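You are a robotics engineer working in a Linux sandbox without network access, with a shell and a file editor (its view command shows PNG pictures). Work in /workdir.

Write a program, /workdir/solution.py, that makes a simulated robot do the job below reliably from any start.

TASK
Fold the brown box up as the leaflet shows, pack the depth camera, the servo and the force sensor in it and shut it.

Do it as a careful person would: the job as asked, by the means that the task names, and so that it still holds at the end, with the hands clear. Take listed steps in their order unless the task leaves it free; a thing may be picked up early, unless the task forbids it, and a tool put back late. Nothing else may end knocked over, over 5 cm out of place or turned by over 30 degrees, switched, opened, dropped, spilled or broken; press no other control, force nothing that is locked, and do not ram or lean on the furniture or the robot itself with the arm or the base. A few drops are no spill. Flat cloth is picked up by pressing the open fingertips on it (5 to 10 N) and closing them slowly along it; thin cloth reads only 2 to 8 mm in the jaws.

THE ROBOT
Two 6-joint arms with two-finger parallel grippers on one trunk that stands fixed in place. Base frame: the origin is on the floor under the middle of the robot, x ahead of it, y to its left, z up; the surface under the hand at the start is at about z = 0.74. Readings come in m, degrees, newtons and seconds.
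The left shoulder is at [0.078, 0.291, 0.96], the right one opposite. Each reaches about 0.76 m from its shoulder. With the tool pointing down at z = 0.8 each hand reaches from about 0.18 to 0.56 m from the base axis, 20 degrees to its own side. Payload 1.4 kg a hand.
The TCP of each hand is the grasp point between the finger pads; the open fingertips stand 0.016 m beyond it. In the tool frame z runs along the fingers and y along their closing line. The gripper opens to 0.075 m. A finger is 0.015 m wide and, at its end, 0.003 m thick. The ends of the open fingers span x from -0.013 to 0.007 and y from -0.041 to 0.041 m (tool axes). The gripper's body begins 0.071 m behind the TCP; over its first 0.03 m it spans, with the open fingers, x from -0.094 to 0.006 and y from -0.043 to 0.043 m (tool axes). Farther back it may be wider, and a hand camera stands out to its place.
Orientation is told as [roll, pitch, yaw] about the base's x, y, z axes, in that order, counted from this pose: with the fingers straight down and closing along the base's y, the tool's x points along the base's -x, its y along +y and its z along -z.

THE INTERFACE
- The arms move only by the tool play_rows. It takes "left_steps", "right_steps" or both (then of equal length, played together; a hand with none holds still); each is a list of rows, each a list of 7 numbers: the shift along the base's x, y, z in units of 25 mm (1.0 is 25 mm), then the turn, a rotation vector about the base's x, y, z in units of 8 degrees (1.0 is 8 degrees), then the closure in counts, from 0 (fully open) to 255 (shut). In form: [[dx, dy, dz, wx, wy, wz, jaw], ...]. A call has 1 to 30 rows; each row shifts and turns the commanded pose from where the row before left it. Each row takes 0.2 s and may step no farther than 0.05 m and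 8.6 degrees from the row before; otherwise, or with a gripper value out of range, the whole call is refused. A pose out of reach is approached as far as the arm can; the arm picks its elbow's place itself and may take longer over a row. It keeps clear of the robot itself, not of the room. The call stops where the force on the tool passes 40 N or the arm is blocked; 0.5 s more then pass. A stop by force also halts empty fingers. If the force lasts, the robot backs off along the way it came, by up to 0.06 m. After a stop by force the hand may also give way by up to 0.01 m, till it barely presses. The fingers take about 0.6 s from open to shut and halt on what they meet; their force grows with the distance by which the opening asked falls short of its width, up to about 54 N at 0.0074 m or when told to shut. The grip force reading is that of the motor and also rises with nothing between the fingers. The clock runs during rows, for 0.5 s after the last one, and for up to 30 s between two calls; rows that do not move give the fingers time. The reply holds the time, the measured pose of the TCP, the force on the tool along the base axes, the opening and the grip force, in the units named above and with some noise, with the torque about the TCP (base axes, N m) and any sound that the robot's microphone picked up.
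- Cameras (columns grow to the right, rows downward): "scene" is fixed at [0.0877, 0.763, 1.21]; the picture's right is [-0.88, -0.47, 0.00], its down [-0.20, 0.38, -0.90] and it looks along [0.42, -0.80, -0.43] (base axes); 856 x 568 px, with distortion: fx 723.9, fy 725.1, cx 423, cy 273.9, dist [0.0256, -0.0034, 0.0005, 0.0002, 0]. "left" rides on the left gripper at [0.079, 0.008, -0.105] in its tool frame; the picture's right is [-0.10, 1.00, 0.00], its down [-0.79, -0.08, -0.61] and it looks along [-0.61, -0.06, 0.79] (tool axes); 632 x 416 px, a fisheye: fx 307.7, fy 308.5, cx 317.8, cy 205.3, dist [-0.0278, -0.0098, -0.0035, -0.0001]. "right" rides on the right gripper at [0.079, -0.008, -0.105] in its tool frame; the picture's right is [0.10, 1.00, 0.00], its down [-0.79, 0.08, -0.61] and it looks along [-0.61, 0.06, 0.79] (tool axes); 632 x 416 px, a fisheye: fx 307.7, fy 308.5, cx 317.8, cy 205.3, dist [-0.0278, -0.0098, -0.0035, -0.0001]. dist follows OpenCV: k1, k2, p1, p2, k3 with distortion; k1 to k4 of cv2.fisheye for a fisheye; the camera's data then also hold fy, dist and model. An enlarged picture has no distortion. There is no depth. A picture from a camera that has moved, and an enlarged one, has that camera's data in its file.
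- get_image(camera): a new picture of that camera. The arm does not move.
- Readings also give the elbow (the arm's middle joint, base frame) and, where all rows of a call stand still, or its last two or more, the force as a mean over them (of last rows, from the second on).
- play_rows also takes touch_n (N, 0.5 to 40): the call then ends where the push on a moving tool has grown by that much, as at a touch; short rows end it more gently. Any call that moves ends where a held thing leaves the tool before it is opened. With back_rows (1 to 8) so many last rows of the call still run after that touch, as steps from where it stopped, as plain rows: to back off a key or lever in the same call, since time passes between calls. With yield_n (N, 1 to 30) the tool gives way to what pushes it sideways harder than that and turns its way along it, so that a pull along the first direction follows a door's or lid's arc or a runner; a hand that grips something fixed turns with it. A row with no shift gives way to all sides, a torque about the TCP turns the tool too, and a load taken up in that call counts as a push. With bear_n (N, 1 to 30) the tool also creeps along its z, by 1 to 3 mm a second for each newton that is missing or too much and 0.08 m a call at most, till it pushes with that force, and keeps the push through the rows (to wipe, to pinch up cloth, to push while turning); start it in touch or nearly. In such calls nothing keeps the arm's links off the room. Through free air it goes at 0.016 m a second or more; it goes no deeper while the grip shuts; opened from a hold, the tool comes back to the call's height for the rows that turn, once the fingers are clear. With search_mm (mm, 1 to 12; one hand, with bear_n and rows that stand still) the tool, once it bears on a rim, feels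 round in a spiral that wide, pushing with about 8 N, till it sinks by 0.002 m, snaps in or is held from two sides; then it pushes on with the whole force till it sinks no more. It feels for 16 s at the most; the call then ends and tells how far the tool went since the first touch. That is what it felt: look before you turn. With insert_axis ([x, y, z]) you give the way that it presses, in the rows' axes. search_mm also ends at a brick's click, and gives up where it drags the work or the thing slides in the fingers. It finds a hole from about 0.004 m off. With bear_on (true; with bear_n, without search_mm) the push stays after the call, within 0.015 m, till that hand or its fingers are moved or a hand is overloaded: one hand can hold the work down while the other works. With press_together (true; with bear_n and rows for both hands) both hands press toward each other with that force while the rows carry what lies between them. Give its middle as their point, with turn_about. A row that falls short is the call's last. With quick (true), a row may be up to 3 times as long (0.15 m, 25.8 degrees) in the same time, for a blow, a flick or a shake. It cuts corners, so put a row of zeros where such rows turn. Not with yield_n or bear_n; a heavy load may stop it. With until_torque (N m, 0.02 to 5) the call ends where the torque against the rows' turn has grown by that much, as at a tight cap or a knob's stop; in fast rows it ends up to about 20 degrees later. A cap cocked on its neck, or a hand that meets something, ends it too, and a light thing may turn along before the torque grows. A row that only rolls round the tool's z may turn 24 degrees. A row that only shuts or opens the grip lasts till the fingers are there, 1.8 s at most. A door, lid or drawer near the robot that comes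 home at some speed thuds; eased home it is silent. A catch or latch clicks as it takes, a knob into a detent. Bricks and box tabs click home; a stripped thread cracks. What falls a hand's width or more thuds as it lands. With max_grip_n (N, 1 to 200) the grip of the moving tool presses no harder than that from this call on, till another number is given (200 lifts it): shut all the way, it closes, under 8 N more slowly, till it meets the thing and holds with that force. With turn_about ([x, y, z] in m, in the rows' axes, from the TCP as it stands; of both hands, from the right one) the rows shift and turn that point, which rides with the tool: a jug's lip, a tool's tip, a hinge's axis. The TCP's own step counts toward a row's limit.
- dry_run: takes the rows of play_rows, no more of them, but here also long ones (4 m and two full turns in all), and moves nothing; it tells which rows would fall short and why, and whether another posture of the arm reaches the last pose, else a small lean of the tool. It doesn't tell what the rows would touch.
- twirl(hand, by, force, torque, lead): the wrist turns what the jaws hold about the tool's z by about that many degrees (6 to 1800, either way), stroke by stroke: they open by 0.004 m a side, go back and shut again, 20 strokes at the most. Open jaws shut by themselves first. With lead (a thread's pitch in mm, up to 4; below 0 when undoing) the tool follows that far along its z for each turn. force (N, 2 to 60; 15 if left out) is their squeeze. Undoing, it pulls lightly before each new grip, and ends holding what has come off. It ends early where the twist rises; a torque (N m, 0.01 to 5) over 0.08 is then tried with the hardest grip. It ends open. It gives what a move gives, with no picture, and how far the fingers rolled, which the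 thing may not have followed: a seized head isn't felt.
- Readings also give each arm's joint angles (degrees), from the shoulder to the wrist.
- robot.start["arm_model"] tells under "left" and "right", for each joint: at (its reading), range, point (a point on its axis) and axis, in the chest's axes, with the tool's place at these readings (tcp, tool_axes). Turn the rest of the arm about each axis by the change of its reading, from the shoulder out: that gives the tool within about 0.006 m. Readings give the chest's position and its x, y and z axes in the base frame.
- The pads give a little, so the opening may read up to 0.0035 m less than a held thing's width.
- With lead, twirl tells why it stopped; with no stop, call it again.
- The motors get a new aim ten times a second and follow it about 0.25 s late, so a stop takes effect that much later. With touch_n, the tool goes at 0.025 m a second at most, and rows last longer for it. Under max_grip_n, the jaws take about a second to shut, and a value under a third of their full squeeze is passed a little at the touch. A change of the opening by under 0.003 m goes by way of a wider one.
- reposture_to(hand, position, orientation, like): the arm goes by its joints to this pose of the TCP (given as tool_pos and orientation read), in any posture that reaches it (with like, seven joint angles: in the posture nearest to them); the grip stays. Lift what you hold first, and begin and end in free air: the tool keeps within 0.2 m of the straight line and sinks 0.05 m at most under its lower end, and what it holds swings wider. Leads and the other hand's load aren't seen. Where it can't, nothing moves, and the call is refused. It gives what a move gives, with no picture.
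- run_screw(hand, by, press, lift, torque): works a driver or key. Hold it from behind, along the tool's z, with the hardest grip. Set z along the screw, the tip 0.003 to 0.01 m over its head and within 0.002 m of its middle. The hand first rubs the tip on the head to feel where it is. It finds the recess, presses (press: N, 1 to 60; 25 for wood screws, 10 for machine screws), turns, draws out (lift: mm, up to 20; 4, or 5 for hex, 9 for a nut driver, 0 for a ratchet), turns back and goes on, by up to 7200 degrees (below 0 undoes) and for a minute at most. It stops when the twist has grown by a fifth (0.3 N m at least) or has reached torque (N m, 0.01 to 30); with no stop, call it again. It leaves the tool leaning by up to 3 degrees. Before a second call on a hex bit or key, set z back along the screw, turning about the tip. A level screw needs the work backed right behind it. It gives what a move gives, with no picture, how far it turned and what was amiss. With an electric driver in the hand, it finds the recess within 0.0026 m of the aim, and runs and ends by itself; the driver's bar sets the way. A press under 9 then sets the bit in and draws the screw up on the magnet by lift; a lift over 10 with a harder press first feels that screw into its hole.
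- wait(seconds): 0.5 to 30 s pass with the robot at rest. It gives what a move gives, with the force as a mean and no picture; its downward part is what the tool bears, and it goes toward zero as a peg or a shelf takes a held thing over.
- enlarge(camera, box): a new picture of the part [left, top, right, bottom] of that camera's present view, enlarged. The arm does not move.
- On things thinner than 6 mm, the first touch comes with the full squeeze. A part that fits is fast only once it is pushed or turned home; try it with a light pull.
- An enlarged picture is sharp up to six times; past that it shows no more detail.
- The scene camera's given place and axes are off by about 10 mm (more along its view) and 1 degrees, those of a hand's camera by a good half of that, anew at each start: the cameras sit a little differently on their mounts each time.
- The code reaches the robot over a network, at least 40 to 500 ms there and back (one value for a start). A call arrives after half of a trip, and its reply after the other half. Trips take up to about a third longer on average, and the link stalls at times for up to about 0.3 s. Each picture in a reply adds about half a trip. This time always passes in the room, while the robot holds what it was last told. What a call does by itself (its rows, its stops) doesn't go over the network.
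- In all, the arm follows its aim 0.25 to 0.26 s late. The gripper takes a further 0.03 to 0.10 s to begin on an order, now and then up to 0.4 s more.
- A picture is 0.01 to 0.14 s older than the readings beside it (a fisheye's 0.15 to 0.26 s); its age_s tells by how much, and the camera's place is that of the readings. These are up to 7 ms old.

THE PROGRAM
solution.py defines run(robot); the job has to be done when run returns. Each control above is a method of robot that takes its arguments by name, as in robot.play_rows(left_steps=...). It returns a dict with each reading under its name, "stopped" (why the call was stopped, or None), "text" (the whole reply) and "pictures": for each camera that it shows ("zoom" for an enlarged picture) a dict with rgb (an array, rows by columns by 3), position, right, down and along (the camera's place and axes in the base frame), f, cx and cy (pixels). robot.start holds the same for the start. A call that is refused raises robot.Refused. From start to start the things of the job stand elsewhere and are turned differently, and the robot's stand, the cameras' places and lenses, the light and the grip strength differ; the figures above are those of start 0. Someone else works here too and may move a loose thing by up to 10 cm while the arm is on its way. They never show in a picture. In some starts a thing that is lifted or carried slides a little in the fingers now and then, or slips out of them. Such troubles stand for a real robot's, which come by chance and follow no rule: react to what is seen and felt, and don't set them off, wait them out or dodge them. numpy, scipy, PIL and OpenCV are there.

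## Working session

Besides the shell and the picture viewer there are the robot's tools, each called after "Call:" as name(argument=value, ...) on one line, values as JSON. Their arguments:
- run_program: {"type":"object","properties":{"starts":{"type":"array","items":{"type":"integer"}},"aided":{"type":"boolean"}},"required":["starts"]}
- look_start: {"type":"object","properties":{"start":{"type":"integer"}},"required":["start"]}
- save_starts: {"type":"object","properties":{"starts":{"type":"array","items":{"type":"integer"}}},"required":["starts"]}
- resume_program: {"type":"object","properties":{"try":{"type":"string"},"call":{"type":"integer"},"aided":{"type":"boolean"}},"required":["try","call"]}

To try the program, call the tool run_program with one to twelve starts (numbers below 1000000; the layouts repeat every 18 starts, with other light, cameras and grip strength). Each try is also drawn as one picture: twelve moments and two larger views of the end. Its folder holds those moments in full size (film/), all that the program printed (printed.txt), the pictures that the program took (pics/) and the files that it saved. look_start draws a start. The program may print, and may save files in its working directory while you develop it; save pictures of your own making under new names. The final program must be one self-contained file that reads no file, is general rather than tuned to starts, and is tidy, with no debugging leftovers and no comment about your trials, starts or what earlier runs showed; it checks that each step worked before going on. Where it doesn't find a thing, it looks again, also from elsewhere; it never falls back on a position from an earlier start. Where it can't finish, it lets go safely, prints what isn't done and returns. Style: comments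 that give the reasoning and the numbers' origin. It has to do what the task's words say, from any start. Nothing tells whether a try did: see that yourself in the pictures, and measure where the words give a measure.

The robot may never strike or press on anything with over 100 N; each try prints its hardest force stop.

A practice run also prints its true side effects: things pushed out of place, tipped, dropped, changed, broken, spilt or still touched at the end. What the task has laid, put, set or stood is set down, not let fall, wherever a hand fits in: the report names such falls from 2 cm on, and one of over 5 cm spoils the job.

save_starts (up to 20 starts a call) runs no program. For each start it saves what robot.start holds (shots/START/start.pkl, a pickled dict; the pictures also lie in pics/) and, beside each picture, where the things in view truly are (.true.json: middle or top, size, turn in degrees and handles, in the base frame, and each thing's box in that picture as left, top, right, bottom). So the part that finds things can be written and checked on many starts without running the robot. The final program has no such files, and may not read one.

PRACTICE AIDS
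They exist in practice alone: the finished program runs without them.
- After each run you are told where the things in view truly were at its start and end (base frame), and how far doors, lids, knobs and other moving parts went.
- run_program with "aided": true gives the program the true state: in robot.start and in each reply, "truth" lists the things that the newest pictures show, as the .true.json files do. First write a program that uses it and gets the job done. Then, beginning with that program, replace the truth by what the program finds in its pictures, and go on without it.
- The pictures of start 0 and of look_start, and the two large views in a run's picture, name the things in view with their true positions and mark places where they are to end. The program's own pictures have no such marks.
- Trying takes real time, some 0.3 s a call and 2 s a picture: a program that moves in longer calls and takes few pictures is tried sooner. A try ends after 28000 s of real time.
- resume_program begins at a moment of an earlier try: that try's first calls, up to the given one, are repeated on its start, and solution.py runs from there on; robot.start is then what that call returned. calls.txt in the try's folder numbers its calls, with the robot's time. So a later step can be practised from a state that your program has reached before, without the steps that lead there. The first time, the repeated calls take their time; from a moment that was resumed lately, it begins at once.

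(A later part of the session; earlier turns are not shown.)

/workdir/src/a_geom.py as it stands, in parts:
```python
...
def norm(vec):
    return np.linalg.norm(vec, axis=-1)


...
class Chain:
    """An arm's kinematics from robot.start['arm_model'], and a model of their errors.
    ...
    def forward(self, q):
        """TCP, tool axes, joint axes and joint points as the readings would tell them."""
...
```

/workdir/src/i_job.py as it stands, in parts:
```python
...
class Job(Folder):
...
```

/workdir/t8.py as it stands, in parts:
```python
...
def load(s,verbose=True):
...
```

Call:
run_program(starts=[6,3,12], aided=true)

```text
start 6: the program ran to its end; ended at 536 s after 275 calls; force stops 0; side effects: none; picture: runs/051_start6/film.png
truly, at the start (base frame, m): brown box middle [0.382, -0.057, 0.741], turned -156.0 degrees; depth camera middle [0.273, -0.378, 0.75], turned -25.0 degrees; brown box inside top [0.382, -0.059, 0.743], turned -156.0 degrees; servo middle [0.338, 0.31, 0.75], turned -15.0 degrees; force sensor middle [0.208, 0.145, 0.749], turned -21.0 degrees; brown box right back ear middle [0.316, -0.188, 0.741], turned to 0.0 degrees (shut 90.0, open 0.0); brown box right lid wing middle [0.362, -0.265, 0.741], turned to 0.0 degrees (shut 90.0, open 0.0); brown box back wall middle [0.42, -0.141, 0.741], turned to -0.0 degrees (shut 90.0, open 0.0); brown box right side middle [0.278, -0.105, 0.741], turned to 0.0 degrees (shut 90.0, open 0.0); brown box lid middle [0.455, -0.22, 0.741], turned to -0.0 degrees (shut 90.0, open 0.0); brown box inner wall middle [0.323, 0.073, 0.741], turned to 0.0 degrees (shut 90.0, open 0.0); brown box lid flap middle [0.489, -0.295, 0.741], turned to 0.0 degrees (shut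 90.0, open 0.0); brown box wall top middle [0.333, 0.05, 0.741], turned to -0.0 degrees (shut 90.0, open 0.0); brown box front wall middle [0.344, 0.026, 0.741], turned to -0.0 degrees (shut 90.0, open 0.0); brown box right front ear middle [0.239, -0.019, 0.741], turned to -0.0 degrees (shut 90.0, open 0.0); brown box left back ear middle [0.523, -0.094, 0.741], turned to 0.0 degrees (shut 90.0, open 0.0)
truly, at the end (base frame, m): brown box middle [0.404, 0.014, 0.741], turned -175.0 degrees; depth camera middle [0.273, -0.378, 0.75], turned -25.0 degrees; brown box inside top [0.404, 0.012, 0.743], turned -175.0 degrees; servo middle [0.338, 0.31, 0.75], turned -15.0 degrees; force sensor middle [0.208, 0.145, 0.749], turned -21.0 degrees; brown box inner wall middle [0.391, 0.157, 0.742], turned to -0.0 degrees (shut 90.0, open 0.0); brown box lid middle [0.419, -0.164, 0.742], turned to -0.0 degrees (shut 90.0, open 0.0); brown box wall top middle [0.394, 0.131, 0.742], turned to 0.8 degrees (shut 90.0, open 0.0); brown box lid flap middle [0.426, -0.245, 0.742], turned to 0.3 degrees (shut 90.0, open 0.0); brown box right front ear middle [0.302, 0.1, 0.764], turned to 0.5 degrees (shut 90.0, open 0.0); brown box front wall middle [0.396, 0.106, 0.742], turned to 0.1 degrees (shut 90.0, open 0.0); brown box right back ear middle [0.318, -0.085, 0.764], turned to 0.6 degrees (shut 90.0, open 0.0); brown box right lid wing middle [0.315, -0.175, 0.742], turned to 0.3 degrees (shut 90.0, open 0.0); brown box back wall middle [0.411, -0.077, 0.742], turned to 0.0 degrees (shut 90.0, open 0.0); brown box left front ear middle [0.509, 0.118, 0.745], turned to 0.1 degrees (shut 90.0, open 0.0); brown box left lid wing middle [0.522, -0.158, 0.742], turned to 0.7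 degrees (shut 90.0, open 0.0)
truly, parts that move: brown box right back ear turns from 90 (shut) to 0 (open) degrees: 0 at the start, -14.8 to 0.7 on the way, 0.6 at the end; brown box right lid wing turns from 90 (shut) to 0 (open) degrees: 0 at the start, 0 to 0.3 on the way, 0.3 at the end; brown box back wall turns from 90 (shut) to 0 (open) degrees: -0 at the start, -0.1 to 1.7 on the way, 0 at the end; brown box right side turns from 90 (shut) to 0 (open) degrees: 0 at the start, 0 to 141.5 on the way, 83.4 at the end; brown box lid turns from 90 (shut) to 0 (open) degrees: -0 at the start, -0.2 to 0.2 on the way, -0 at the end; brown box inner wall turns from 90 (shut) to 0 (open) degrees: 0 at the start, 0 to 0 on the way, -0 at the end; brown box lid flap turns from 90 (shut) to 0 (open) degrees: 0 at the start, 0 to 0.4 on the way, 0.3 at the end; brown box wall top turns from 90 (shut) to 0 (open) degrees: -0 at the start, -0 to 1.3 on the way, 0.8 at the end
fold an ear in: the box is not as it was expected; looking again
fold an ear in: the box is not as it was expected; looking again
fold an ear in: the box is not as it was expected; looking again
fold an ear in: the box is not as it was expected; looking again

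start 3: the program ran to its end; ended at 597 s after 331 calls; force stops 3, the hardest at 40 N; side effects: none; picture: runs/051_start3/film.png
truly, at the start (base frame, m): brown box middle [0.336, 0.061, 0.741], turned -155.0 degrees; depth camera middle [0.436, -0.336, 0.75], turned 10.0 degrees; brown box inside top [0.337, 0.059, 0.743], turned -155.0 degrees; servo middle [0.368, 0.387, 0.75], turned -136.0 degrees; force sensor middle [0.251, 0.277, 0.749], turned -132.0 degrees; brown box left front ear middle [0.4, 0.194, 0.741], turned to -0.0 degrees (shut 90.0, open 0.0); brown box inner wall middle [0.276, 0.191, 0.741], turned to 0.0 degrees (shut 90.0, open 0.0); brown box right back ear middle [0.27, -0.07, 0.741], turned to 0.0 degrees (shut 90.0, open 0.0); brown box wall top middle [0.287, 0.168, 0.741], turned to -0.0 degrees (shut 90.0, open 0.0); brown box right lid wing middle [0.317, -0.147, 0.741], turned to 0.0 degrees (shut 90.0, open 0.0); brown box front wall middle [0.297, 0.144, 0.741], turned to -0.0 degrees (shut 90.0, open 0.0); brown box right side middle [0.232, 0.013, 0.741], turned to 0.0 degrees (shut 90.0, open 0.0); brown box back wall middle [0.374, -0.023, 0.741], turned to -0.0 degrees (shut 90.0, open 0.0); brown box lid middle [0.41, -0.101, 0.741], turned to -0.0 degrees (shut 90.0, open 0.0); brown box left side middle [0.44, 0.109, 0.741], turned to 0.0 degrees (shut 90.0, open 0.0); brown box right front ear middle [0.193, 0.099, 0.741], turned to -0.0 degrees (shut 90.0, open 0.0)
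truly, at the end (base frame, m): brown box middle [0.432, 0.031, 0.741], turned -175.0 degrees; depth camera middle [0.436, -0.336, 0.75], turned 10.0 degrees; brown box inside top [0.432, 0.029, 0.743], turned -175.0 degrees; servo middle [0.368, 0.387, 0.75], turned -136.0 degrees; force sensor middle [0.251, 0.277, 0.749], turned -132.0 degrees; brown box left side middle [0.544, 0.04, 0.751], turned to 24.5 degrees (shut 90.0, open 0.0); brown box left front ear middle [0.536, 0.134, 0.751], turned to 0.4 degrees (shut 90.0, open 0.0); brown box left back ear middle [0.551, -0.05, 0.751], turned to 0.4 degrees (shut 90.0, open 0.0); brown box front wall middle [0.425, 0.123, 0.742], turned to 0.1 degrees (shut 90.0, open 0.0); brown box wall top middle [0.423, 0.148, 0.742], turned to 0.3 degrees (shut 90.0, open 0.0); brown box inner wall middle [0.42, 0.174, 0.742], turned to -0.1 degrees (shut 90.0, open 0.0); brown box back wall middle [0.44, -0.06, 0.741], turned to 0.0 degrees (shut 90.0, open 0.0); leaflet middle [0.721, 0.016, 0.873], turned -77.0 degrees; brown box right side middle [0.338, 0.023, 0.764], turned to 81.8 degrees (shut 90.0, open 0.0); brown box left lid wing middle [0.551, -0.141, 0.742], turned to 0.3 degrees (shut 90.0, open 0.0); brown box right front ear middle [0.33, 0.117, 0.764], turned to 0.5 degrees (shut 90.0, open 0.0)
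truly, parts that move: brown box left front ear turns from 90 (shut) to 0 (open) degrees: -0 at the start, -0 to 0.6 on the way, 0.4 at the end; brown box inner wall turns from 90 (shut) to 0 (open) degrees: 0 at the start, -0.1 to 0 on the way, -0.1 at the end; brown box right back ear turns from 90 (shut) to 0 (open) degrees: 0 at the start, -13.1 to 1 on the way, 0.9 at the end; brown box wall top turns from 90 (shut) to 0 (open) degrees: -0 at the start, -0 to 1.1 on the way, 0.3 at the end; brown box right lid wing turns from 90 (shut) to 0 (open) degrees: 0 at the start, 0 to 0.2 on the way, 0.2 at the end; brown box front wall turns from 90 (shut) to 0 (open) degrees: -0 at the start, -0.1 to 0.9 on the way, 0.1 at the end; brown box right side turns from 90 (shut) to 0 (open) degrees: 0 at the start, 0 to 140.7 on the way, 81.8 at the end; brown box back wall turns from 90 (shut) to 0 (open) degrees: -0 at the start, -0.3 to 0.2 on the way, 0 at the end
fold a side up: the left arm cannot reach its place; looking again

start 12: the program ran to its end; ended at 373 s after 187 calls; force stops 4, the hardest at 80 N; side effects: none; picture: runs/051_start12/film.png
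truly, at the start (base frame, m): brown box middle [0.445, -0.088, 0.741], turned 174.0 degrees; depth camera middle [0.4, -0.495, 0.75], turned -95.0 degrees; brown box inside top [0.445, -0.09, 0.743], turned 174.0 degrees; servo middle [0.335, 0.106, 0.75], turned 89.0 degrees; force sensor middle [0.442, 0.105, 0.749], turned -168.0 degrees; brown box right front ear middle [0.341, 0.017, 0.741], turned to -0.0 degrees (shut 90.0, open 0.0); brown box inner wall middle [0.46, 0.054, 0.741], turned to 0.0 degrees (shut 90.0, open 0.0); brown box wall top middle [0.457, 0.029, 0.741], turned to -0.0 degrees (shut 90.0, open 0.0); brown box front wall middle [0.455, 0.003, 0.741], turned to -0.0 degrees (shut 90.0, open 0.0); brown box right side middle [0.331, -0.076, 0.741], turned to 0.0 degrees (shut 90.0, open 0.0); brown box right back ear middle [0.322, -0.167, 0.741], turned to 0.0 degrees (shut 90.0, open 0.0); brown box right lid wing middle [0.323, -0.257, 0.741], turned to 0.0 degrees (shut 90.0, open 0.0); brown box back wall middle [0.436, -0.179, 0.741], turned to -0.0 degrees (shut 90.0, open 0.0); brown box left front ear middle [0.568, -0.006, 0.741], turned to -0.0 degrees (shut 90.0, open 0.0); brown box lid middle [0.427, -0.265, 0.741], turned to -0.0 degrees (shut 90.0, open 0.0); brown box left side middle [0.559, -0.1, 0.741], turned to 0.0 degrees (shut 90.0, open 0.0)
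truly, at the end (base frame, m): brown box middle [0.43, 0.0, 0.741], turned -179.0 degrees; depth camera middle [0.4, -0.495, 0.75], turned -95.0 degrees; brown box inside top [0.43, -0.002, 0.743], turned -179.0 degrees; servo middle [0.309, 0.255, 0.75], turned 88.0 degrees; force sensor middle [0.43, 0.255, 0.749], turned -168.0 degrees; brown box left side middle [0.544, 0.002, 0.742], turned to 1.4 degrees (shut 90.0, open 0.0); brown box left front ear middle [0.542, 0.096, 0.743], turned to 1.3 degrees (shut 90.0, open 0.0); brown box left back ear middle [0.545, -0.089, 0.743], turned to 1.3 degrees (shut 90.0, open 0.0); brown box front wall middle [0.429, 0.092, 0.742], turned to 1.1 degrees (shut 90.0, open 0.0); brown box back wall middle [0.432, -0.092, 0.742], turned to 0.1 degrees (shut 90.0, open 0.0); brown box wall top middle [0.428, 0.118, 0.742], turned to 0.4 degrees (shut 90.0, open 0.0); brown box inner wall middle [0.428, 0.143, 0.743], turned to -0.0 degrees (shut 90.0, open 0.0); brown box left lid wing middle [0.537, -0.179, 0.742], turned to 0.2 degrees (shut 90.0, open 0.0); brown box right side middle [0.336, -0.001, 0.764], turned to 83.0 degrees (shut 90.0, open 0.0); brown box lid middle [0.433, -0.178, 0.742], turned to -0.2 degrees (shut 90.0, open 0.0); brown box right front ear middle [0.335, 0.093, 0.764], turned to 0.6 degrees (shut 90.0, open 0.0)
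truly, parts that move: brown box right front ear turns from 90 (shut) to 0 (open) degrees: -0 at the start, -12.1 to 0.6 on the way, 0.6 at the end; brown box inner wall turns from 90 (shut) to 0 (open) degrees: 0 at the start, 0 to 0 on the way, -0 at the end; brown box wall top turns from 90 (shut) to 0 (open) degrees: -0 at the start, -0 to 0.7 on the way, 0.4 at the end; brown box front wall turns from 90 (shut) to 0 (open) degrees: -0 at the start, -0.1 to 1.1 on the way, 1.1 at the end; brown box right side turns from 90 (shut) to 0 (open) degrees: 0 at the start, 0 to 140.2 on the way, 83 at the end; brown box right back ear turns from 90 (shut) to 0 (open) degrees: 0 at the start, -12.1 to 0.8 on the way, 0.8 at the end; brown box right lid wing turns from 90 (shut) to 0 (open) degrees: 0 at the start, 0 to 0.4 on the way, 0.3 at the end; brown box back wall turns from 90 (shut) to 0 (open) degrees: -0 at the start, -0.1 to 0.3 on the way, 0.1 at the end
fold a side up: the left arm cannot reach its place; looking again
```

```bash
cd /workdir; ./lg 051 60
```

```text
051_start12/log.txt
   0 STAGE lay_out 0
   0 SURVEY
  52   look 1 L 276/281 [427 -87 174] [-18 1 0] 
  52   look 2 R 301/307 [441 -83 176] [-4 5 2] 
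  52   look 3 L 3/5 FAIL [441 -83 176] [-4 5 2] 
  52   look 4 R 182/183 [440 -84 175] [-5 4 1] 
  52   look 5 L 229/231 [439 -84 175] [-6 4 1] 
  52   look 6 R 254/256 [440 -84 175] [-5 4 1] 
  52   look 7 L 167/170 [440 -84 175] [-5 4 1] 
  52   look 8 R 217/220 [440 -84 175] [-5 4 1] 
  52   look 9 L 274/280 [440 -84 175] [-5 4 1] 
  52   look 10 R 231/235 [440 -84 175] [-5 4 1] 
  52   look 11 L 242/245 [439 -84 175] [-6 4 1] 
  52   look 12 R 254/266 [440 -84 175] [-5 4 1] 
  52   look 13 L 105/106 [440 -84 175] [-5 4 1] 
  52   look 14 R 155/156 [440 -84 175] [-5 4 1] 
  52   look 15 L 297/300 [439 -84 175] [-6 4 1] 
  52   look 16 R 305/311 [439 -83 175] [-6 5 1] 
  52   thing 16 depth camera 0.87 [400 -492 84] [0 3 -1]
  52   thing 16 servo 0.77 [332 108 92] [-3 2 3]
  52   thing 16 force sensor 0.71 [436 108 0] [-6 3 -12]
  52 SET_ASIDE servo
  52   use carry left [180 0 f] [0 33.7 35.1] 0s
  77   thing 17 servo 0.91 [332 110 92] [-3 4 3]
  91   look 18 L 125/143 [444 -86 174] [-1 2 0] 
 100   look 19 L 65/65 [438 -83 175] [-7 5 1] 
 100   thing 19 servo 0.90 [302 260 88] [-7 5 0]
 100 SET_ASIDE force sensor
 100   use carry left [0 0 f] [0 33.5 48] 0s
 107   thing 20 force sensor 0.96 [434 108 0] [-8 3 -12]
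 126   look 21 L 151/152 [439 -83 175] [-6 5 1] 
 135   look 22 L 196/198 [440 -83 175] [-5 5 1] 
 135   thing 22 force sensor 0.96 [421 259 0] [-9 4 -12]
 135 DRAG
 135   use drag left [0 15] [0 60.5 56.4] 0s
 135   use drag right [0 15] [0 62.9 56.4] 0s
 150   look 23 L 245/249 [440 -83 175] [-5 5 1] 
 167   look 24 L 249/253 [417 9 180] [-4 2 0] 
 167   look 25 R 261/265 [416 10 180] [-5 3 0] 
 167 PLACE [410 20 180] edge [100 1.7] 231.7
 167 STAGE sides 167
 167 BITE [side 1] 156
 167   use bite left [-1 0] [0 14 32.1] 0s
 176   look 26 L 169/171 [416 9 180] [-5 2 0] 
 204   look 27 L 157/160 [413 8 180] [-5 2 0]  s+=19/18 fe+=-1/0 be+=-1/0
 204 BITE [side 1] 156
 204   use bite left [-1 0] [0 14.3 32.1] 0s
 208   look 28 L 157/159 [414 9 180] [-4 3 0]  fe+=-1/0
 238   look 29 L 151/152 [415 7 180] [-6 2 0]  s+=25/24 fe+=-1/0 be+=-1/0
 238 BITE [side 1] 156
 238   use bite left [-1 0] [0 12.8 32.1] 0s
 241   look 30 L 160/162 [417 8 180] [-4 3 0]  fe+=-1/0
 273   look 31 L 148/150 [419 7 180] [-5 3 0]  s+=30/30 fe+=-1/0 be+=3/0
 273 BITE [side 1] 156
 273   use bite left [-1 0] [0.4 11.4 32.1] 0s
 277   look 32 L 153/156 [419 7 180] [-5 3 0]  fe+=-1/0
 300 TEXT stopped in row 8 (left hand): the force on the tool passed its limit at 43 N (the readings are from after the stop); the commanded pose is now the measured one 
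 311   look 33 L 131/142 [426 3 181] [-6 2 0]  s+=68/68 fe+=-1/0 be+=-0/0
 311 BITE [side 1] 156
 311   use bite left [-1 10] [2.5 18.3 40.1] 0s
051_start3/log.txt
   0 STAGE lay_out 0
   0 SURVEY
  43   look 1 L 266/267 [342 58 206] [6 -3 1] 
  43   look 2 R 312/313 [333 57 204] [-3 -4 -1] 
  43   look 3 L 67/67 [333 58 204] [-3 -3 -1] 
  43   look 4 R 85/85 [332 57 204] [-4 -4 -1] 
  43   look 5 L 240/240 [331 58 204] [-5 -3 -1] 
  43   look 6 R 277/279 [330 57 204] [-6 -4 -1] 
  43   look 7 L 233/235 [331 57 204] [-5 -4 -1] 
  43   look 8 R 168/171 [329 55 204] [-7 -6 -1] 
  43   look 9 L 208/211 [329 55 205] [-7 -6 -0] 
  43   look 10 R 227/231 [329 56 204] [-7 -5 -1] 
  43   look 11 L 216/221 [329 56 204] [-7 -5 -1] 
  43   look 12 R 282/287 [330 56 204] [-6 -5 -1] 
  43   look 13 L 133/133 [330 56 204] [-6 -5 -1] 
  43   look 14 R 131/140 [330 56 204] [-6 -5 -1] 
  43   look 15 L 250/250 [330 56 204] [-6 -5 -1] 
  43   look 16 R 319/321 [330 56 204] [-6 -5 -1] 
  43   thing 16 depth camera 0.83 [428 -340 12] [-8 -4 2]
  43   thing 16 servo 0.61 [360 384 40] [-8 -3 -4]
  43   thing 16 force sensor 0.41 [248 272 0] [-3 -5 -48]
  43 DRAG
  43   use drag left [0 15] [0 37.8 17.7] 0s
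  43   use drag right [0 15] [0 58.8 56.4] 0s
  66   look 17 L 213/216 [330 57 205] [-6 -4 -0] 
  80   look 18 L 210/215 [385 24 186] [-12 -4 0] 
  80   look 19 R 211/215 [386 23 186] [-11 -5 0] 
  80 DRAG
  80   use drag left [0 15] [0 62.3 56.4] 0s
  80   use drag right [0 15] [0 59.7 56.4] 0s
  91   look 20 L 242/246 [386 25 186] [-11 -3 0] 
 105   look 21 L 230/233 [390 22 184] [-11 -4 0] 
 105   look 22 R 267/270 [390 22 184] [-11 -4 0] 
 105 PLACE [400 20 180] edge [100 0] 188
 105 STAGE sides 105.4
 105 BITE [side 1] 156
 105   use bite left [-1 0] [1.1 10.2 26.7] 0s
 114   look 23 L 160/163 [390 24 185] [-11 -2 0] 
 151   look 24 L 163/168 [388 24 185] [-11 -1 1]  s+=22/13! fe+=-1/0 be+=-4/0!
 151 BITE [side 1] 156
 151   use bite left [-1 0] [0.9 10.5 30.9] 0s
 154   look 25 L 165/173 [387 22 184] [-12 -3 0]  s+=23/13! fe+=-1/0 be+=-4/0!
 189   look 26 L 151/152 [391 22 185] [-12 -2 1]  s+=20/18 fe+=-0/0 be+=-1/0
 189 BITE [side 1] 156
 189   use bite left [-1 0] [1.5 9.5 32.1] 0s
 192   look 27 L 152/155 [392 22 184] [-11 -2 0]  fe+=-0/0
 204 TEXT stopped in row 1 (left hand): the force on the tool passed its limit at 40 N (the readings are from after the stop); the commanded pose is now the measured one 
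 224   look 28 L 150/151 [403 25 186] [-13 -3 -0]  s+=24/22 fe+=-1/0 be+=-1/0
 224 BITE [side 1] 156
 224   use bite left [-1 10] [2.5 20 37.6] 0s
 228   look 29 L 145/148 [404 25 186] [-12 -3 -0]  fe+=-2/0
 257   look 30 L 176/176 [404 26 186] [-12 -2 -0]  s+=36/35 fe+=-1/0 be+=-1/0
 257 BITE [side 1] 156
 257   use bite left [-1 10] [2.5 18.9 40.1] 0s
 260   look 31 L 145/149 [404 26 186] [-12 -2 -0]  fe+=-2/0
 290   look 32 L 134/154 [403 25 186] [-13 -3 -0]  s+=83/83 fe+=1/1 be+=1/1
 290 BITE [side -1] 156
 290   use bite left [1 20] [5 29 29.1] 0s
 296   look 33 L 170/176 [403 25 186] [-13 -3 -0]  fe+=1/1
 328   look 34 L 182/186 [408 25 185] [-13 -3 0]  fe+=1/1 s-=2/0 fe-=0/0 be-=-0/0
051_start6/log.txt
   0 STAGE lay_out 0
   0 SURVEY
  48   look 1 L 324/325 [376 -58 205] [-6 -1 1] 
  48   look 2 R 324/325 [383 -57 205] [1 0 1] 
  48   look 3 L 0/0 FAIL [383 -57 205] [1 0 1] 
  48   look 4 R 158/160 [383 -57 204] [1 0 0] 
  48   look 5 L 230/231 [381 -57 205] [-1 0 1] 
  48   look 6 R 297/299 [382 -57 205] [-0 -0 1] 
  48   look 7 L 203/206 [382 -57 205] [-0 -0 1] 
  48   look 8 R 221/223 [381 -58 205] [-1 -1 1] 
  48   look 9 L 246/252 [381 -58 205] [-1 -1 1] 
  48   look 10 R 228/230 [382 -58 205] [-0 -1 1] 
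  48   look 11 L 227/230 [382 -57 205] [-0 -0 1] 
  48   look 12 R 279/282 [382 -57 205] [-0 -0 1] 
  48   look 13 L 118/119 [382 -57 205] [0 -0 1] 
  48   look 14 R 157/158 [382 -57 205] [-0 -0 1] 
  48   look 15 L 271/272 [382 -57 205] [-0 -0 1] 
  48   look 16 R 323/323 [382 -57 205] [-0 -0 1] 
  48   thing 16 depth camera 0.89 [276 -380 156] [3 -2 1]
  48   thing 16 servo 0.65 [336 304 164] [-2 -6 -1]
  48   thing 16 force sensor 0.42 [208 144 0] [0 -1 21]
  48 DRAG
  48   use drag left [0 15] [0 62.8 45.4] 0s
  48   use drag right [0 15] [0 61.9 56.4] 0s
  78   look 17 L 225/229 [382 -56 205] [-0 1 1] 
  93   look 18 L 229/233 [408 20 185] [-1 0 0] 
  93   look 19 R 201/204 [406 20 185] [-3 0 0] 
  93 PLACE [410 20 180] edge [100 1.7] 145.7
  93 STAGE sides 93
  93 BITE [side 1] 156
  93   use bite left [-1 0] [0 13.3 32.1] 0s
 102   look 20 L 159/164 [406 20 185] [-3 0 -0] 
 135   look 21 L 168/174 [403 19 185] [-3 0 0]  s+=20/13! fe+=-1/0 be+=-4/0!
 135 BITE [side 1] 156
 135   use bite left [-1 0] [0 13.4 32.1] 0s
 138   look 22 L 161/171 [403 19 185] [-3 0 0]  s+=21/13! fe+=-1/0 be+=-4/0!
 164   look 23 L 152/154 [403 19 185] [-2 0 0]  s+=31/32 fe+=-1/0 be+=2/0
 164 BITE [side 1] 156
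 164   use bite left [-1 0] [0 12.5 32.1] 0s
 168   look 24 L 141/144 [403 19 185] [-2 -0 -0]  fe+=-1/0
 198   look 25 L 133/151 [402 19 185] [-3 -0 0]  s+=79/79 fe+=0/-1 be+=-1/-1
 198 BITE [side 1] 160
 198   use bite left [-1 0] [1.9 8.9 32.1] 0s
 202   look 26 L 158/166 [402 19 185] [-3 0 0]  fe+=0/-1
 228   look 27 L 141/147 [400 18 185] [-3 -0 -0]  s+=84/84 fe+=-8/0! be+=0/1
 228 BITE [side -1] 156
 228   use bite left [1 10] [2.5 20.9 40.1] 0s
 235   look 28 L 175/179 [401 15 185] [-2 -3 -0]  fe+=-8/0!
 266   look 29 L 176/180 [405 14 185] [-1 -1 -0]  fe+=-8/0! s-=27/24 fe-=-0/0 be-=-2/0
 266 BITE [side -1] 156
 266   use bite left [1 10] [2.5 24.7 40.1] 0s
 270   look 30 L 167/172 [404 14 185] [-2 -1 -0]  fe+=-8/0! fe-=-1/0
 303   look 31 L 122/171 [400 12 185] [-2 -3 0]  fe+=-9/0! s-=49/9! fe-=-0/0 be-=-4/0!
 303 BITE [side -1] 156
 303   use bite left [1 10] [2.5 27.3 40.1] 0s
 306   look 32 L 128/177 [400 12 185] [-2 -3 0]  fe+=-9/0! s-=50/9! fe-=-0/0 be-=-4/0!
 340   look 33 L 125/171 [402 13 185] [-1 -1 0]  fe+=-9/0! s-=71/8! fe-=0/0 be-=-4/0!
 340 BITE [side -1] 156
 340   use bite left [1 10] [2.5 26.9 40.1] 0s
 344   look 34 L 125/172 [401 13 185] [-2 -1 -0]  fe+=-9/0! s-=71/8! fe-=0/0 be-=-5/0!
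```

```bash
cd /workdir && V=1 FROM=167 ./lg 051_start12 120 130 | sed 's/the force on the tool passed its limit//'; cat prim.py | head -70
```

```text
051_start12/log.txt
 167   look 24 L 249/253 [417 9 180] [-4 2 0] 
 167   look 25 R 261/265 [416 10 180] [-5 3 0] 
 167 PLACE [410 20 180] edge [100 1.7] 231.7
 167 STAGE sides 167
 167 BITE [side 1] 156
 167   use bite left [-1 0] [0 14 32.1] 0s
 172    . travel r [165 429 222] [0 1 -2] g 0.1 36 
 175    . travel l [103 4 32] [-3 5 0] g 74.8 0 
 176   look 26 L 169/171 [416 9 180] [-5 2 0] 
 178    . settle l [103 0 30] [-2 2 2] g 74.8 0 
 181    . bite l [106 -3 1] [-0 0 2] g 74.8 0 
 182    . bear l [107 -1 -3] [2 -1 21] g 74.8 0 
 188    . bite l [106 -1 -3] [1 1 20] g 69.2 13 
 191    . bite l [103 -3 2] [-0 -1 25] g 67.9 15 s+=16
 193    . bite l [99 -3 8] [-1 -0 26] g 66.3 12 s+=33
 195    . bite l [94 -3 11] [1 -2 25] g 57.1 0 s+=25
 202    . bite l [112 -0 54] [0 0 -2] g 75 0 
 204   look 27 L 157/160 [413 8 180] [-5 2 0]  s+=19/18 fe+=-1/0 be+=-1/0
 204 BITE [side 1] 156
 204   use bite left [-1 0] [0 14.3 32.1] 0s
 206    . travel l [103 -2 36] [-0 1 1] g 75 0 
 208   look 28 L 157/159 [414 9 180] [-4 3 0]  fe+=-1/0
 209    . settle l [101 -2 31] [-3 4 2] g 75 0 
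 212    . settle l [100 1 31] [-3 4 1] g 75 0 
 215    . bite l [100 -1 2] [-1 1 2] g 75 0 
 216    . bear l [102 2 -1] [-0 2 19] g 75 0 
 222    . bite l [102 2 -2] [-1 2 20] g 72.9 5 
 224    . bite l [101 2 3] [0 1 25] g 65.8 9 s+=31
 227    . bite l [100 3 8] [-2 2 22] g 57 7 s+=40
 228    . bite l [97 2 10] [-3 0 23] g 50.4 6 s+=49
 236    . bite l [112 5 53] [1 -1 -2] g 75.2 0 s+=24
 238   look 29 L 151/152 [415 7 180] [-6 2 0]  s+=25/24 fe+=-1/0 be+=-1/0
 238 BITE [side 1] 156
 238   use bite left [-1 0] [0 12.8 32.1] 0s
 240    . travel l [102 -2 38] [-4 4 1] g 75.2 0 
 241   look 30 L 160/162 [417 8 180] [-4 3 0]  fe+=-1/0
 243    . settle l [99 1 34] [1 -1 1] g 75.2 0 
 246    . settle l [97 1 34] [0 -1 0] g 75.2 0 
 248    . settle l [98 -0 34] [3 -3 0] g 75.2 0 
 250    . bite l [100 -2 4] [-1 0 2] g 75.2 0 
 251    . bear l [103 1 0] [-0 2 14] g 75.2 0 
 252    . bear l [104 1 -1] [-1 1 21] g 75.2 0 
 258    . bite l [102 1 -1] [1 -1 21] g 69.9 6 
 260    . bite l [101 0 2] [3 -2 24] g 66.5 9 s+=38
 262    . bite l [99 0 6] [2 -3 25] g 57.5 7 s+=46
 264    . bite l [95 1 9] [0 -1 26] g 51.4 6 s+=58
 271    . bite l [109 1 53] [0 -0 -2] g 74.6 0 s+=30
 273   look 31 L 148/150 [419 7 180] [-5 3 0]  s+=30/30 fe+=-1/0 be+=3/0
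 273 BITE [side 1] 156
 273   use bite left [-1 0] [0.4 11.4 32.1] 0s
 275    . travel l [101 -2 40] [-4 4 1] g 74.6 0 
 277   look 32 L 153/156 [419 7 180] [-5 3 0]  fe+=-1/0
 279    . settle l [96 2 38] [-3 4 0] g 74.6 0 
 281    . settle l [97 1 37] [1 -2 0] g 74.6 0 
 284    . bite l [98 -1 4] [0 -1 3] g 74.6 0 
 285    . bear l [101 1 0] [2 -2 14] g 74.6 0 
 286    . bear l [102 2 -1] [0 -0 20] g 74.6 0 
 292    . bite l [102 2 -1] [1 -1 21] g 64.6 8 
 294    . bite l [98 3 2] [-1 1 25] g 58.7 6 s+=50
 296    . bite l [90 3 4] [-0 2 23] g 45.2 1 s+=79
 298    . bite l [79 3 1] [-1 3 21] g 16.7 3 s+=119
 300 TEXT stopped in row 8 (left hand):  at 43 N (the readings are from after the stop); the
 300    . bite l [78 3 4] [-6 6 10] g 16 2 
 310    . bite l [104 3 52] [2 -2 -3] g 74.8 0 s+=68
 311   look 33 L 131/142 [426 3 181] [-6 2 0]  s+=68/68 fe+=-1/0 be+=-0/0
 311 BITE [side 1] 156
 311   use bite left [-1 10] [2.5 18.3 40.1] 0s
 314    . travel l [80 -4 51] [5 -4 -1] g 74.8 0 
 316   look 34 L 151/153 [427 2 181] [-5 1 -0] 
 317    . settle l [80 1 56] [0 -1 -3] g 74.8 0 
 320    . settle l [81 1 59] [-2 2 -2] g 74.8 0 
 322    . settle l [83 -1 58] [2 -1 0] g 74.8 0 
 324    . bite l [83 -2 4] [0 -0 2] g 74.8 0 
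 325    . bear l [87 -1 1] [-2 3 13] g 74.8 0 
 326    . bear l [87 -1 -0] [1 -1 19] g 74.8 0 
 327    . bear l [88 -2 -1] [0 -0 22] g 74.8 0 
 330    . bite l [80 1 -2] [2 0 20] g 47.9 3 s+=86
 331    . bite l [75 -1 1] [0 -1 23] g 47.6 1 s+=96
 332    . bite l [67 -1 4] [-0 -0 23] g 40.1 2 s+=122
 334    . bite l [57 2 7] [0 -1 25] g 30.2 5 s+=137 fe+=-4 be+=-4
 336    . bite l [59 0 4] [-17 8 22] g 24.7 4 s+=140 fe+=-11 be+=-11
 346    . bite l [86 3 55] [-0 0 -3] g 74.6 0 s+=83 fe+=1 be+=1
 348   look 35 L 149/158 [425 3 181] [-5 3 0]  s+=83/83 fe+=-8/1! be+=0/1
 348 BITE [side -1] 156
 348   use bite left [1 20] [5 30 38.5] 0s
 355    . travel l [-105 -1 26] [-8 4 -0] g 74.6 0 
 356   look 36 L 167/172 [432 -3 181] [2 -3 0]  fe+=-9/1!
 358    . settle l [-110 2 31] [-5 4 0] g 74.6 0 
 363    . settle l [-84 -15 3] [2 -1 16] g 74.4 0 
 365    . settle l [-85 -13 3] [1 -0 16] g 74.4 0 
 366    . bite l [-82 -15 -9] [-6 4 36] g 74 0 
 367 TEXT stopped in row 1 (left hand):  at 69 N (the readings are from after the stop); the
 367    . bear l [-83 -17 -2] [4 -3 8] g 74.4 0 
 371 TEXT stopped in row 2 (left hand):  at 80 N (the readings are from after the stop); the
 371    . bear l [-38 -51 -61] [-10 7 3] g 74.4 0 
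 373 TEXT stopped in row 2 (left hand):  at 41 N (the readings are from after the stop); the
 373    . bear l [-38 -49 -93] [-2 2 -2] g 74.7 0 
 373 TROUBLE bite Trouble('the left arm cannot reach its place') [bear move way]
 373 RECOVER
 373 TROUBLE recover Trouble('the left arm cannot reach its place') [let_go ease_off loose_joints]
 373 EXC fold a side up Trouble('the left arm cannot reach its place') [recover:1850 let_go:1847 ease_off:1187 loose_joints:981]
def now(): return Shape(true_state())
def route(arm,aim,high=0.87):
    p,o=arm.pose(); ups=[Aim(p+Z*max(0,high-p[2]),o,arm.told_gap),aim.moved(Z*max(0,high-aim.p[2]))]
    q0=loose_joints(arm,ups[0],arm.q); q1=loose_joints(arm,ups[1]); lim=arm.chain.range+[.03,-.03]
    n=int(np.abs(q1-q0).max()/0.1)+1
    way=[(np.clip(q0+(q1-q0)*k/n,*lim.T),aim.gap if k else arm.told_gap) for k in range(n+1)]
    for f in (.66,.33,0):
        q1=loose_joints(arm,aim.moved((ups[1].p-aim.p)*f),q1); way.append((np.clip(q1,*lim.T),aim.gap))
    return way
def goto(g,arm,aim,high=0.87): return g.play({arm:route(arm,aim,high)})
def can(g,arm,aims):
    way=route(arm,aims[0]); way=way[::-max(1,len(way)//12+1)][::-1]
    for a in aims[1:]: way.append((arm.joints(a,way[-1][0]),a.gap))
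    keep=arm.told_p,arm.told_R,arm.told_q,arm.told_gap
    rows=arm.rows(way,1e4,1e3); arm.told_p,arm.told_R,arm.told_q,arm.told_gap=keep
    r=g.robot.dry_run(**{arm.name+'_steps':rows[:30]}); ok='meet' not in r['text']
    if not ok or not hasattr(g,'dry'): log('DRY',r['text'][:200] if hasattr(g,'dry') else r); g.dry=1
    return ok
def away(g,arm):
    if norm(arm.pose()[0]-[.25,.42*arm.side,.98])>.03: goto(g,arm,Aim([.25,.42*arm.side,.98],DOWN,75))
```

```bash
cd /workdir && tail -12 runs/051_start12/calls.txt | cut -c1-330; ls runs/051_start12/film | tail -3
```

```text
176 355.2 s play_rows
177 356.6 s wait
178 356.9 s get_image
179 358.4 s play_rows
180 361.8 s wait
181 363.0 s play_rows
182 364.3 s wait
183 365.4 s play_rows
184 366.6 s play_rows
185 367.8 s play_rows
186 371.6 s play_rows
187 373.1 s play_rows
09_258s.png
10_328s.png
11_373s.png
```

View /workdir/runs/051_start12/film.png

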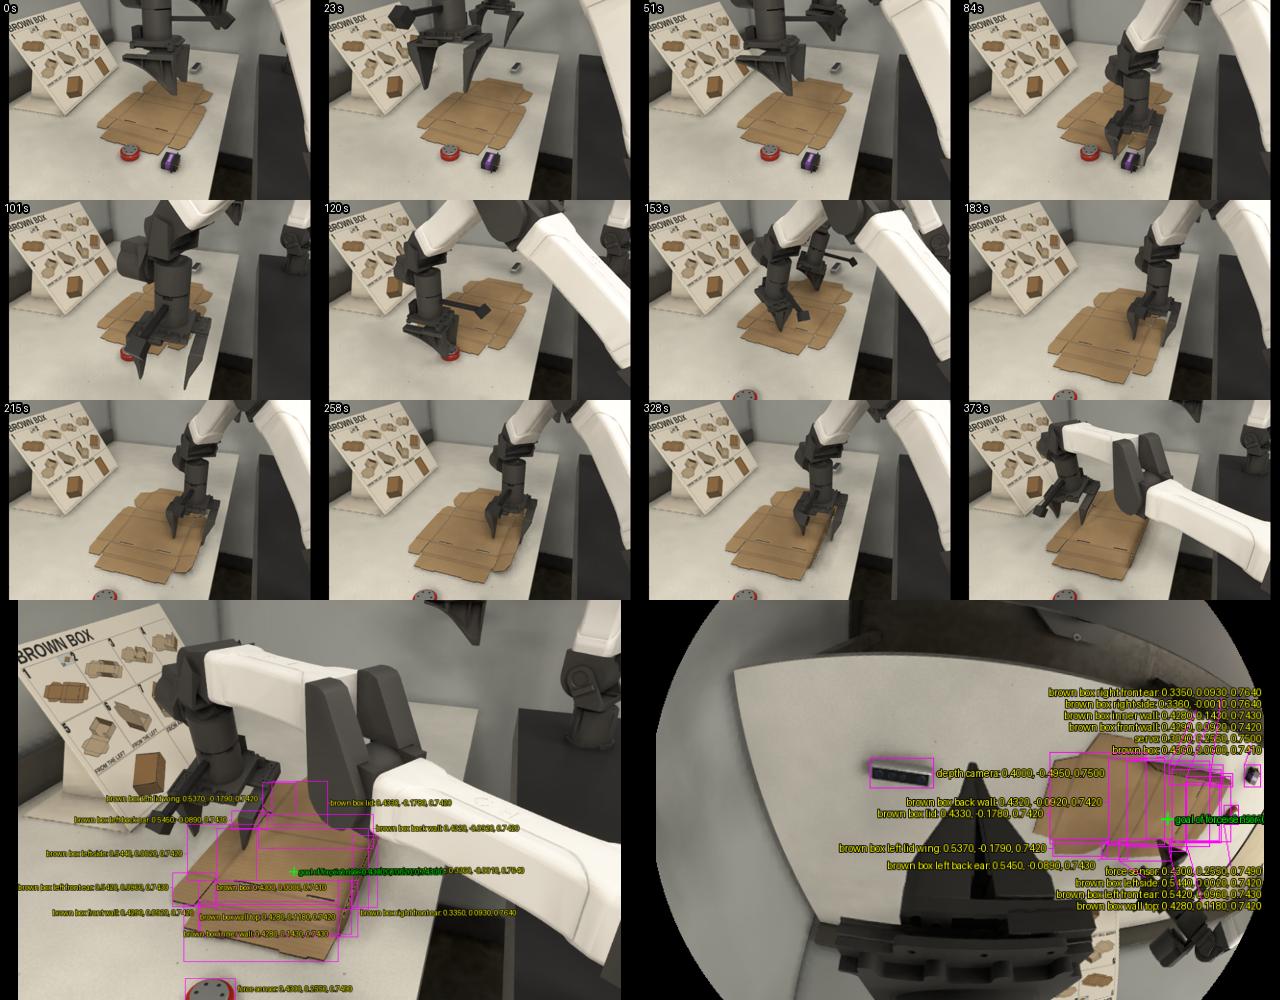

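```bash
cd /workdir && cat > t11.py <<'E'
from off import *
for r,ns in (('051_start12',(35,36)),('051_start6',(28,29,30)),('051_start3',(33,34))):
    D=pickle.load(open(f'runs/{r}/state_sides.pkl','rb')); job=Job(None,D['start']); a=job.arms[0]
    for n in ns:
        V=pickle.load(open(f'runs/{r}/view{n:03d}.pkl','rb')); q=V['args'][2]; print(r,n,np.degrees(q),a.chain.forward(q)[0]*1e3, (V['x'][:23]-Chain.USUAL)/Chain.SPREAD if n==ns[0] else '')
print(np.degrees(a.chain.range).T); print(a.chain.point,a.chain.axis,np.degrees(a.chain.at))
for q2 in range(-20,40,5):
    P=a.chain.forward(np.radians([0,60,q2,60,90,0]))[3]; print(q2,round(norm(P[3]-P[1])*1e3),end='; ')
E
python3 t11.py;  V=1 FROM=228 TO=310 ./lg 051_start6 120 130;  V=1 FROM=290 TO=400 ./lg 051_start3 120 130
```

```text
051_start12 35 [ 49.38  35.14  94.94  35.89  81.16 -39.01] [337.3 -20.4 820.2] [ 0.34 -0.   -0.18  2.9   0.57  0.08  1.83  0.11 -0.82  0.05  1.87 -0.07 -0.61 -0.32  0.44  0.28 -0.03  0.21  0.3  -1.54  0.13  0.41  0.02]
051_start12 36 [ 30.69  69.16  39.53  55.1   70.99 -56.73] [534.1  -3.9 791.8] 
051_start6 28 [ 32.44  71.3   34.9   67.63  80.44 -50.96] [502.7  25.8 788.7] [-0.03  0.68 -0.29  0.89  0.   -0.32  0.68 -0.65  0.24  0.45  0.78  0.01  0.3  -0.27  0.16  0.07 -0.01 -0.58 -0.52  1.06 -0.49 -0.6   0.46]
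051_start6 29 [ 33.47  63.19  43.95  64.01  81.82 -50.9 ] [497.2  23.  819.4] 
051_start6 30 [ 33.51  66.12  42.67  62.34  81.84 -50.76] [501.4  19.8 799.9] 
051_start3 33 [ 27.5   66.75  44.67  60.03  73.36 -53.05] [517.1  46.5 786. ] [-0.15 -0.38  0.32 -0.35 -0.56 -0.71 -1.29 -1.09  0.48 -0.38  0.59  0.03  0.08  0.23 -0.02 -0.22  0.05 -0.23 -0.08 -0.98  1.28 -1.14 -0.27]
051_start3 34 [ 27.64  58.99  54.11  55.67  74.2  -53.62] [512.8  50.4 811. ] 
[[-148.  -88.    2.  -88.    2. -118.]
 [ 173.  118.  175.   88.  178.  118.]]
[[0.06 0.3  0.92]
 [0.08 0.3  0.96]
 [0.16 0.3  1.21]
 [0.41 0.3  1.19]
 [0.45 0.3  1.12]
 [0.41 0.3  1.08]] [[ 0.    0.   -1.  ]
 [-0.01  1.    0.  ]
 [-0.01  1.    0.  ]
 [-0.01  1.    0.  ]
 [ 1.    0.01  0.01]
 [-0.01 -0.01  1.  ]] [-0.39 17.24 91.03 71.22 90.36 -1.04]
-20 494; -15 500; -10 505; -5 509; 0 513; 5 515; 10 516; 15 516; 20 515; 25 514; 30 511; 35 507; 051_start6/log.txt
 228   look 27 L 141/147 [400 18 185] [-3 -0 -0]  s+=84/84 fe+=-8/0! be+=0/1
 228 BITE [side -1] 156
 228   use bite left [1 10] [2.5 20.9 40.1] 0s
 233    . travel l [-98 -5 27] [8 -3 -3] g 75.2 0 
 235   look 28 L 175/179 [401 15 185] [-2 -3 -0]  fe+=-8/0!
 236    . settle l [-106 1 34] [-7 5 0] g 75.2 0 
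 238    . settle l [-103 0 27] [4 -3 -1] g 75.2 0 
 241    . settle l [-107 3 35] [-7 4 1] g 75.2 0 
 242    . bite l [-102 -1 5] [4 -2 1] g 75.2 0 
 243    . bear l [-102 -3 -2] [-6 4 10] g 75 0 
 244    . bear l [-102 -3 -4] [2 -2 18] g 75 0 
 245    . bear l [-102 -4 -5] [-1 -0 22] g 75 0 
 251    . bite l [-101 -3 -5] [2 -1 22] g 71.3 13 
 253    . bite l [-94 -4 0] [3 1 22] g 69.9 15 s-=18
 255    . bite l [-88 -4 6] [3 0 25] g 67.2 9 s-=35
 257    . bite l [-85 -4 10] [6 2 21] g 61.6 8 s-=50
 265    . bite l [-97 -1 57] [1 -0 -2] g 73.1 0 s-=24
 266   look 29 L 176/180 [405 14 185] [-1 -1 -0]  fe+=-8/0! s-=27/24 fe-=-0/0 be-=-2/0
 266 BITE [side -1] 156
 266   use bite left [1 10] [2.5 24.7 40.1] 0s
 269    . travel l [-94 -2 37] [-7 4 0] g 73.1 0 
 270   look 30 L 167/172 [404 14 185] [-2 -1 -0]  fe+=-8/0! fe-=-1/0
 272    . settle l [-100 1 36] [-9 5 -0] g 73.1 0 
 274    . settle l [-100 1 36] [-0 0 2] g 73.1 0 
 276    . settle l [-93 -2 31] [9 -5 -2] g 73.1 0 
 278    . bite l [-96 -2 4] [0 1 4] g 73.3 1 ba=2 s-=10
 279    . bear l [-95 -3 -2] [-2 1 16] g 73.1 1 ba=0 s-=0
 280    . bear l [-95 -2 -4] [-2 1 24] g 73.1 2 
 286    . bite l [-94 -4 -4] [-2 1 24] g 60 6 
 287    . bite l [-81 -5 -2] [1 -0 26] g 42.5 0 s-=8
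 288    . bite l [-69 -6 -2] [-1 1 27] g 25.2 0 
 290    . bite l [-64 -5 -1] [-0 2 26] g 19.8 0 
 291    . bite l [-62 -5 -2] [0 0 25] g 15 0 
 301    . bite l [-92 -4 49] [-1 1 -2] g 74.8 0 
 303   look 31 L 122/171 [400 12 185] [-2 -3 0]  fe+=-9/0! s-=49/9! fe-=-0/0 be-=-4/0!
 303 BITE [side -1] 156
 303   use bite left [1 10] [2.5 27.3 40.1] 0s
 305    . travel l [-83 -2 48] [7 -5 -2] g 74.8 0 
 306   look 32 L 128/177 [400 12 185] [-2 -3 0]  fe+=-9/0! s-=50/9! fe-=-0/0 be-=-4/0!
 308    . settle l [-89 3 52] [-5 3 -0] g 74.8 0 
 310    . settle l [-85 -1 48] [6 -5 0] g 74.8 0 
051_start3/log.txt
 290   look 32 L 134/154 [403 25 186] [-13 -3 -0]  s+=83/83 fe+=1/1 be+=1/1
 290 BITE [side -1] 156
 290   use bite left [1 20] [5 29 29.1] 0s
 295    . travel l [-103 -3 29] [-8 3 1] g 75.1 0 
 296   look 33 L 170/176 [403 25 186] [-13 -3 -0]  fe+=1/1
 297    . settle l [-101 -2 26] [-2 1 -1] g 75.1 0 
 299    . settle l [-105 2 31] [6 -3 -1] g 75.1 0 
 301    . settle l [-105 0 30] [-4 2 -1] g 75.1 0 
 302    . bite l [-102 -3 5] [-2 -0 2] g 75.1 0 
 303    . bear l [-102 -3 -1] [4 -2 17] g 75 0 
 304    . bear l [-103 -4 -2] [-2 0 21] g 74.6 0 
 309    . bite l [-102 -5 -3] [-2 1 23] g 70 10 
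 311    . bite l [-95 -6 3] [0 -1 24] g 63.4 0 
 313    . bite l [-83 -9 3] [-2 -1 22] g 39.8 0 
 314    . bite l [-73 -8 2] [-0 -0 24] g 25.7 0 
 317    . bite l [-66 -6 -2] [1 3 23] g 12.2 0 
 327    . bite l [-101 -6 55] [0 -1 -2] g 75 0 
 328   look 34 L 182/186 [408 25 185] [-13 -3 0]  fe+=1/1 s-=2/0 fe-=0/0 be-=-0/0
 328 BITE [side -1] 156
 328   use bite left [1 20] [5 26.5 26.1] 0s
 330    . travel l [-108 -1 29] [-8 4 0] g 75 0 
 332   look 35 L 168/173 [408 26 186] [-13 -2 1]  fe+=1/1? fe-=-0/0
 333    . settle l [-104 -0 30] [-9 4 1] g 75 0 
 335    . bite l [-97 -3 5] [4 -3 8] g 75.1 0 
 336    . bear l [-98 -6 0] [-4 -2 23] g 74.3 0 
 340    . bite l [-108 -6 -1] [-3 -0 21] g 28.3 5 
 342    . bite l [-101 -7 -2] [0 0 26] g 26 0 
 344    . bite l [-98 -6 -1] [-0 1 26] g 25.6 0 
 345    . bite l [-96 -7 -0] [-1 3 25] g 25.3 0 
 347    . bite l [-92 -6 -3] [-2 4 25] g 16.3 0 
 357    . bite l [-121 -4 48] [0 -0 -2] g 75 0 
 358   look 36 L 177/180 [410 26 185] [-12 -3 0]  fe+=1/1 s-=2/0 fe-=-0/1 be-=-1/0
 358 BITE [side -1] 156
 358   use bite left [1 20] [5 25.8 25.4] 0s
 361    . travel l [-101 -5 25] [-0 1 -2] g 75 0 
 362   look 37 L 168/173 [409 24 185] [-13 -5 0]  fe+=0/1 fe-=-0/1
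 364    . settle l [-103 -1 28] [5 -2 -2] g 75 0 
 366    . bite l [-103 -0 7] [1 0 1] g 75 0 
 367    . bear l [-102 -3 -0] [4 -1 15] g 74.8 0 
 367    . bear l [-102 -4 -2] [3 -0 20] g 74.8 0 
 373    . bite l [-101 -4 -2] [2 -1 21] g 69.1 10 
 375    . bite l [-96 -6 3] [-3 0 26] g 59.2 0 
 377    . bite l [-82 -8 3] [-1 -0 22] g 34.9 0 
 379    . bite l [-73 -7 2] [-1 1 24] g 25.8 0 
 381 TEXT stopped in row 7 (left hand): the force on the tool passed its limit at 40 N (the readings are from after the stop); the
 381    . bite l [-74 -3 6] [-0 -1 8] g 13.3 0 
 391    . bite l [-99 -3 56] [6 -3 -3] g 75 0 
 392   look 38 L 185/189 [417 23 185] [-12 -3 -0]  fe+=0/1 s-=4/2 fe-=-0/1 be-=-1/0
 392 BITE [side -1] 156
 392   use bite left [1 20] [5 20.3 18.7] 0s
 395    . travel l [-98 -2 25] [-9 4 1] g 75 0 
 396   look 39 L 171/177 [416 24 185] [-13 -2 -0]  fe-=-0/1
 398    . settle l [-101 -1 27] [-8 4 1] g 75 0 
 400    . settle l [-98 -3 25] [7 -4 -2] g 75 0 
```

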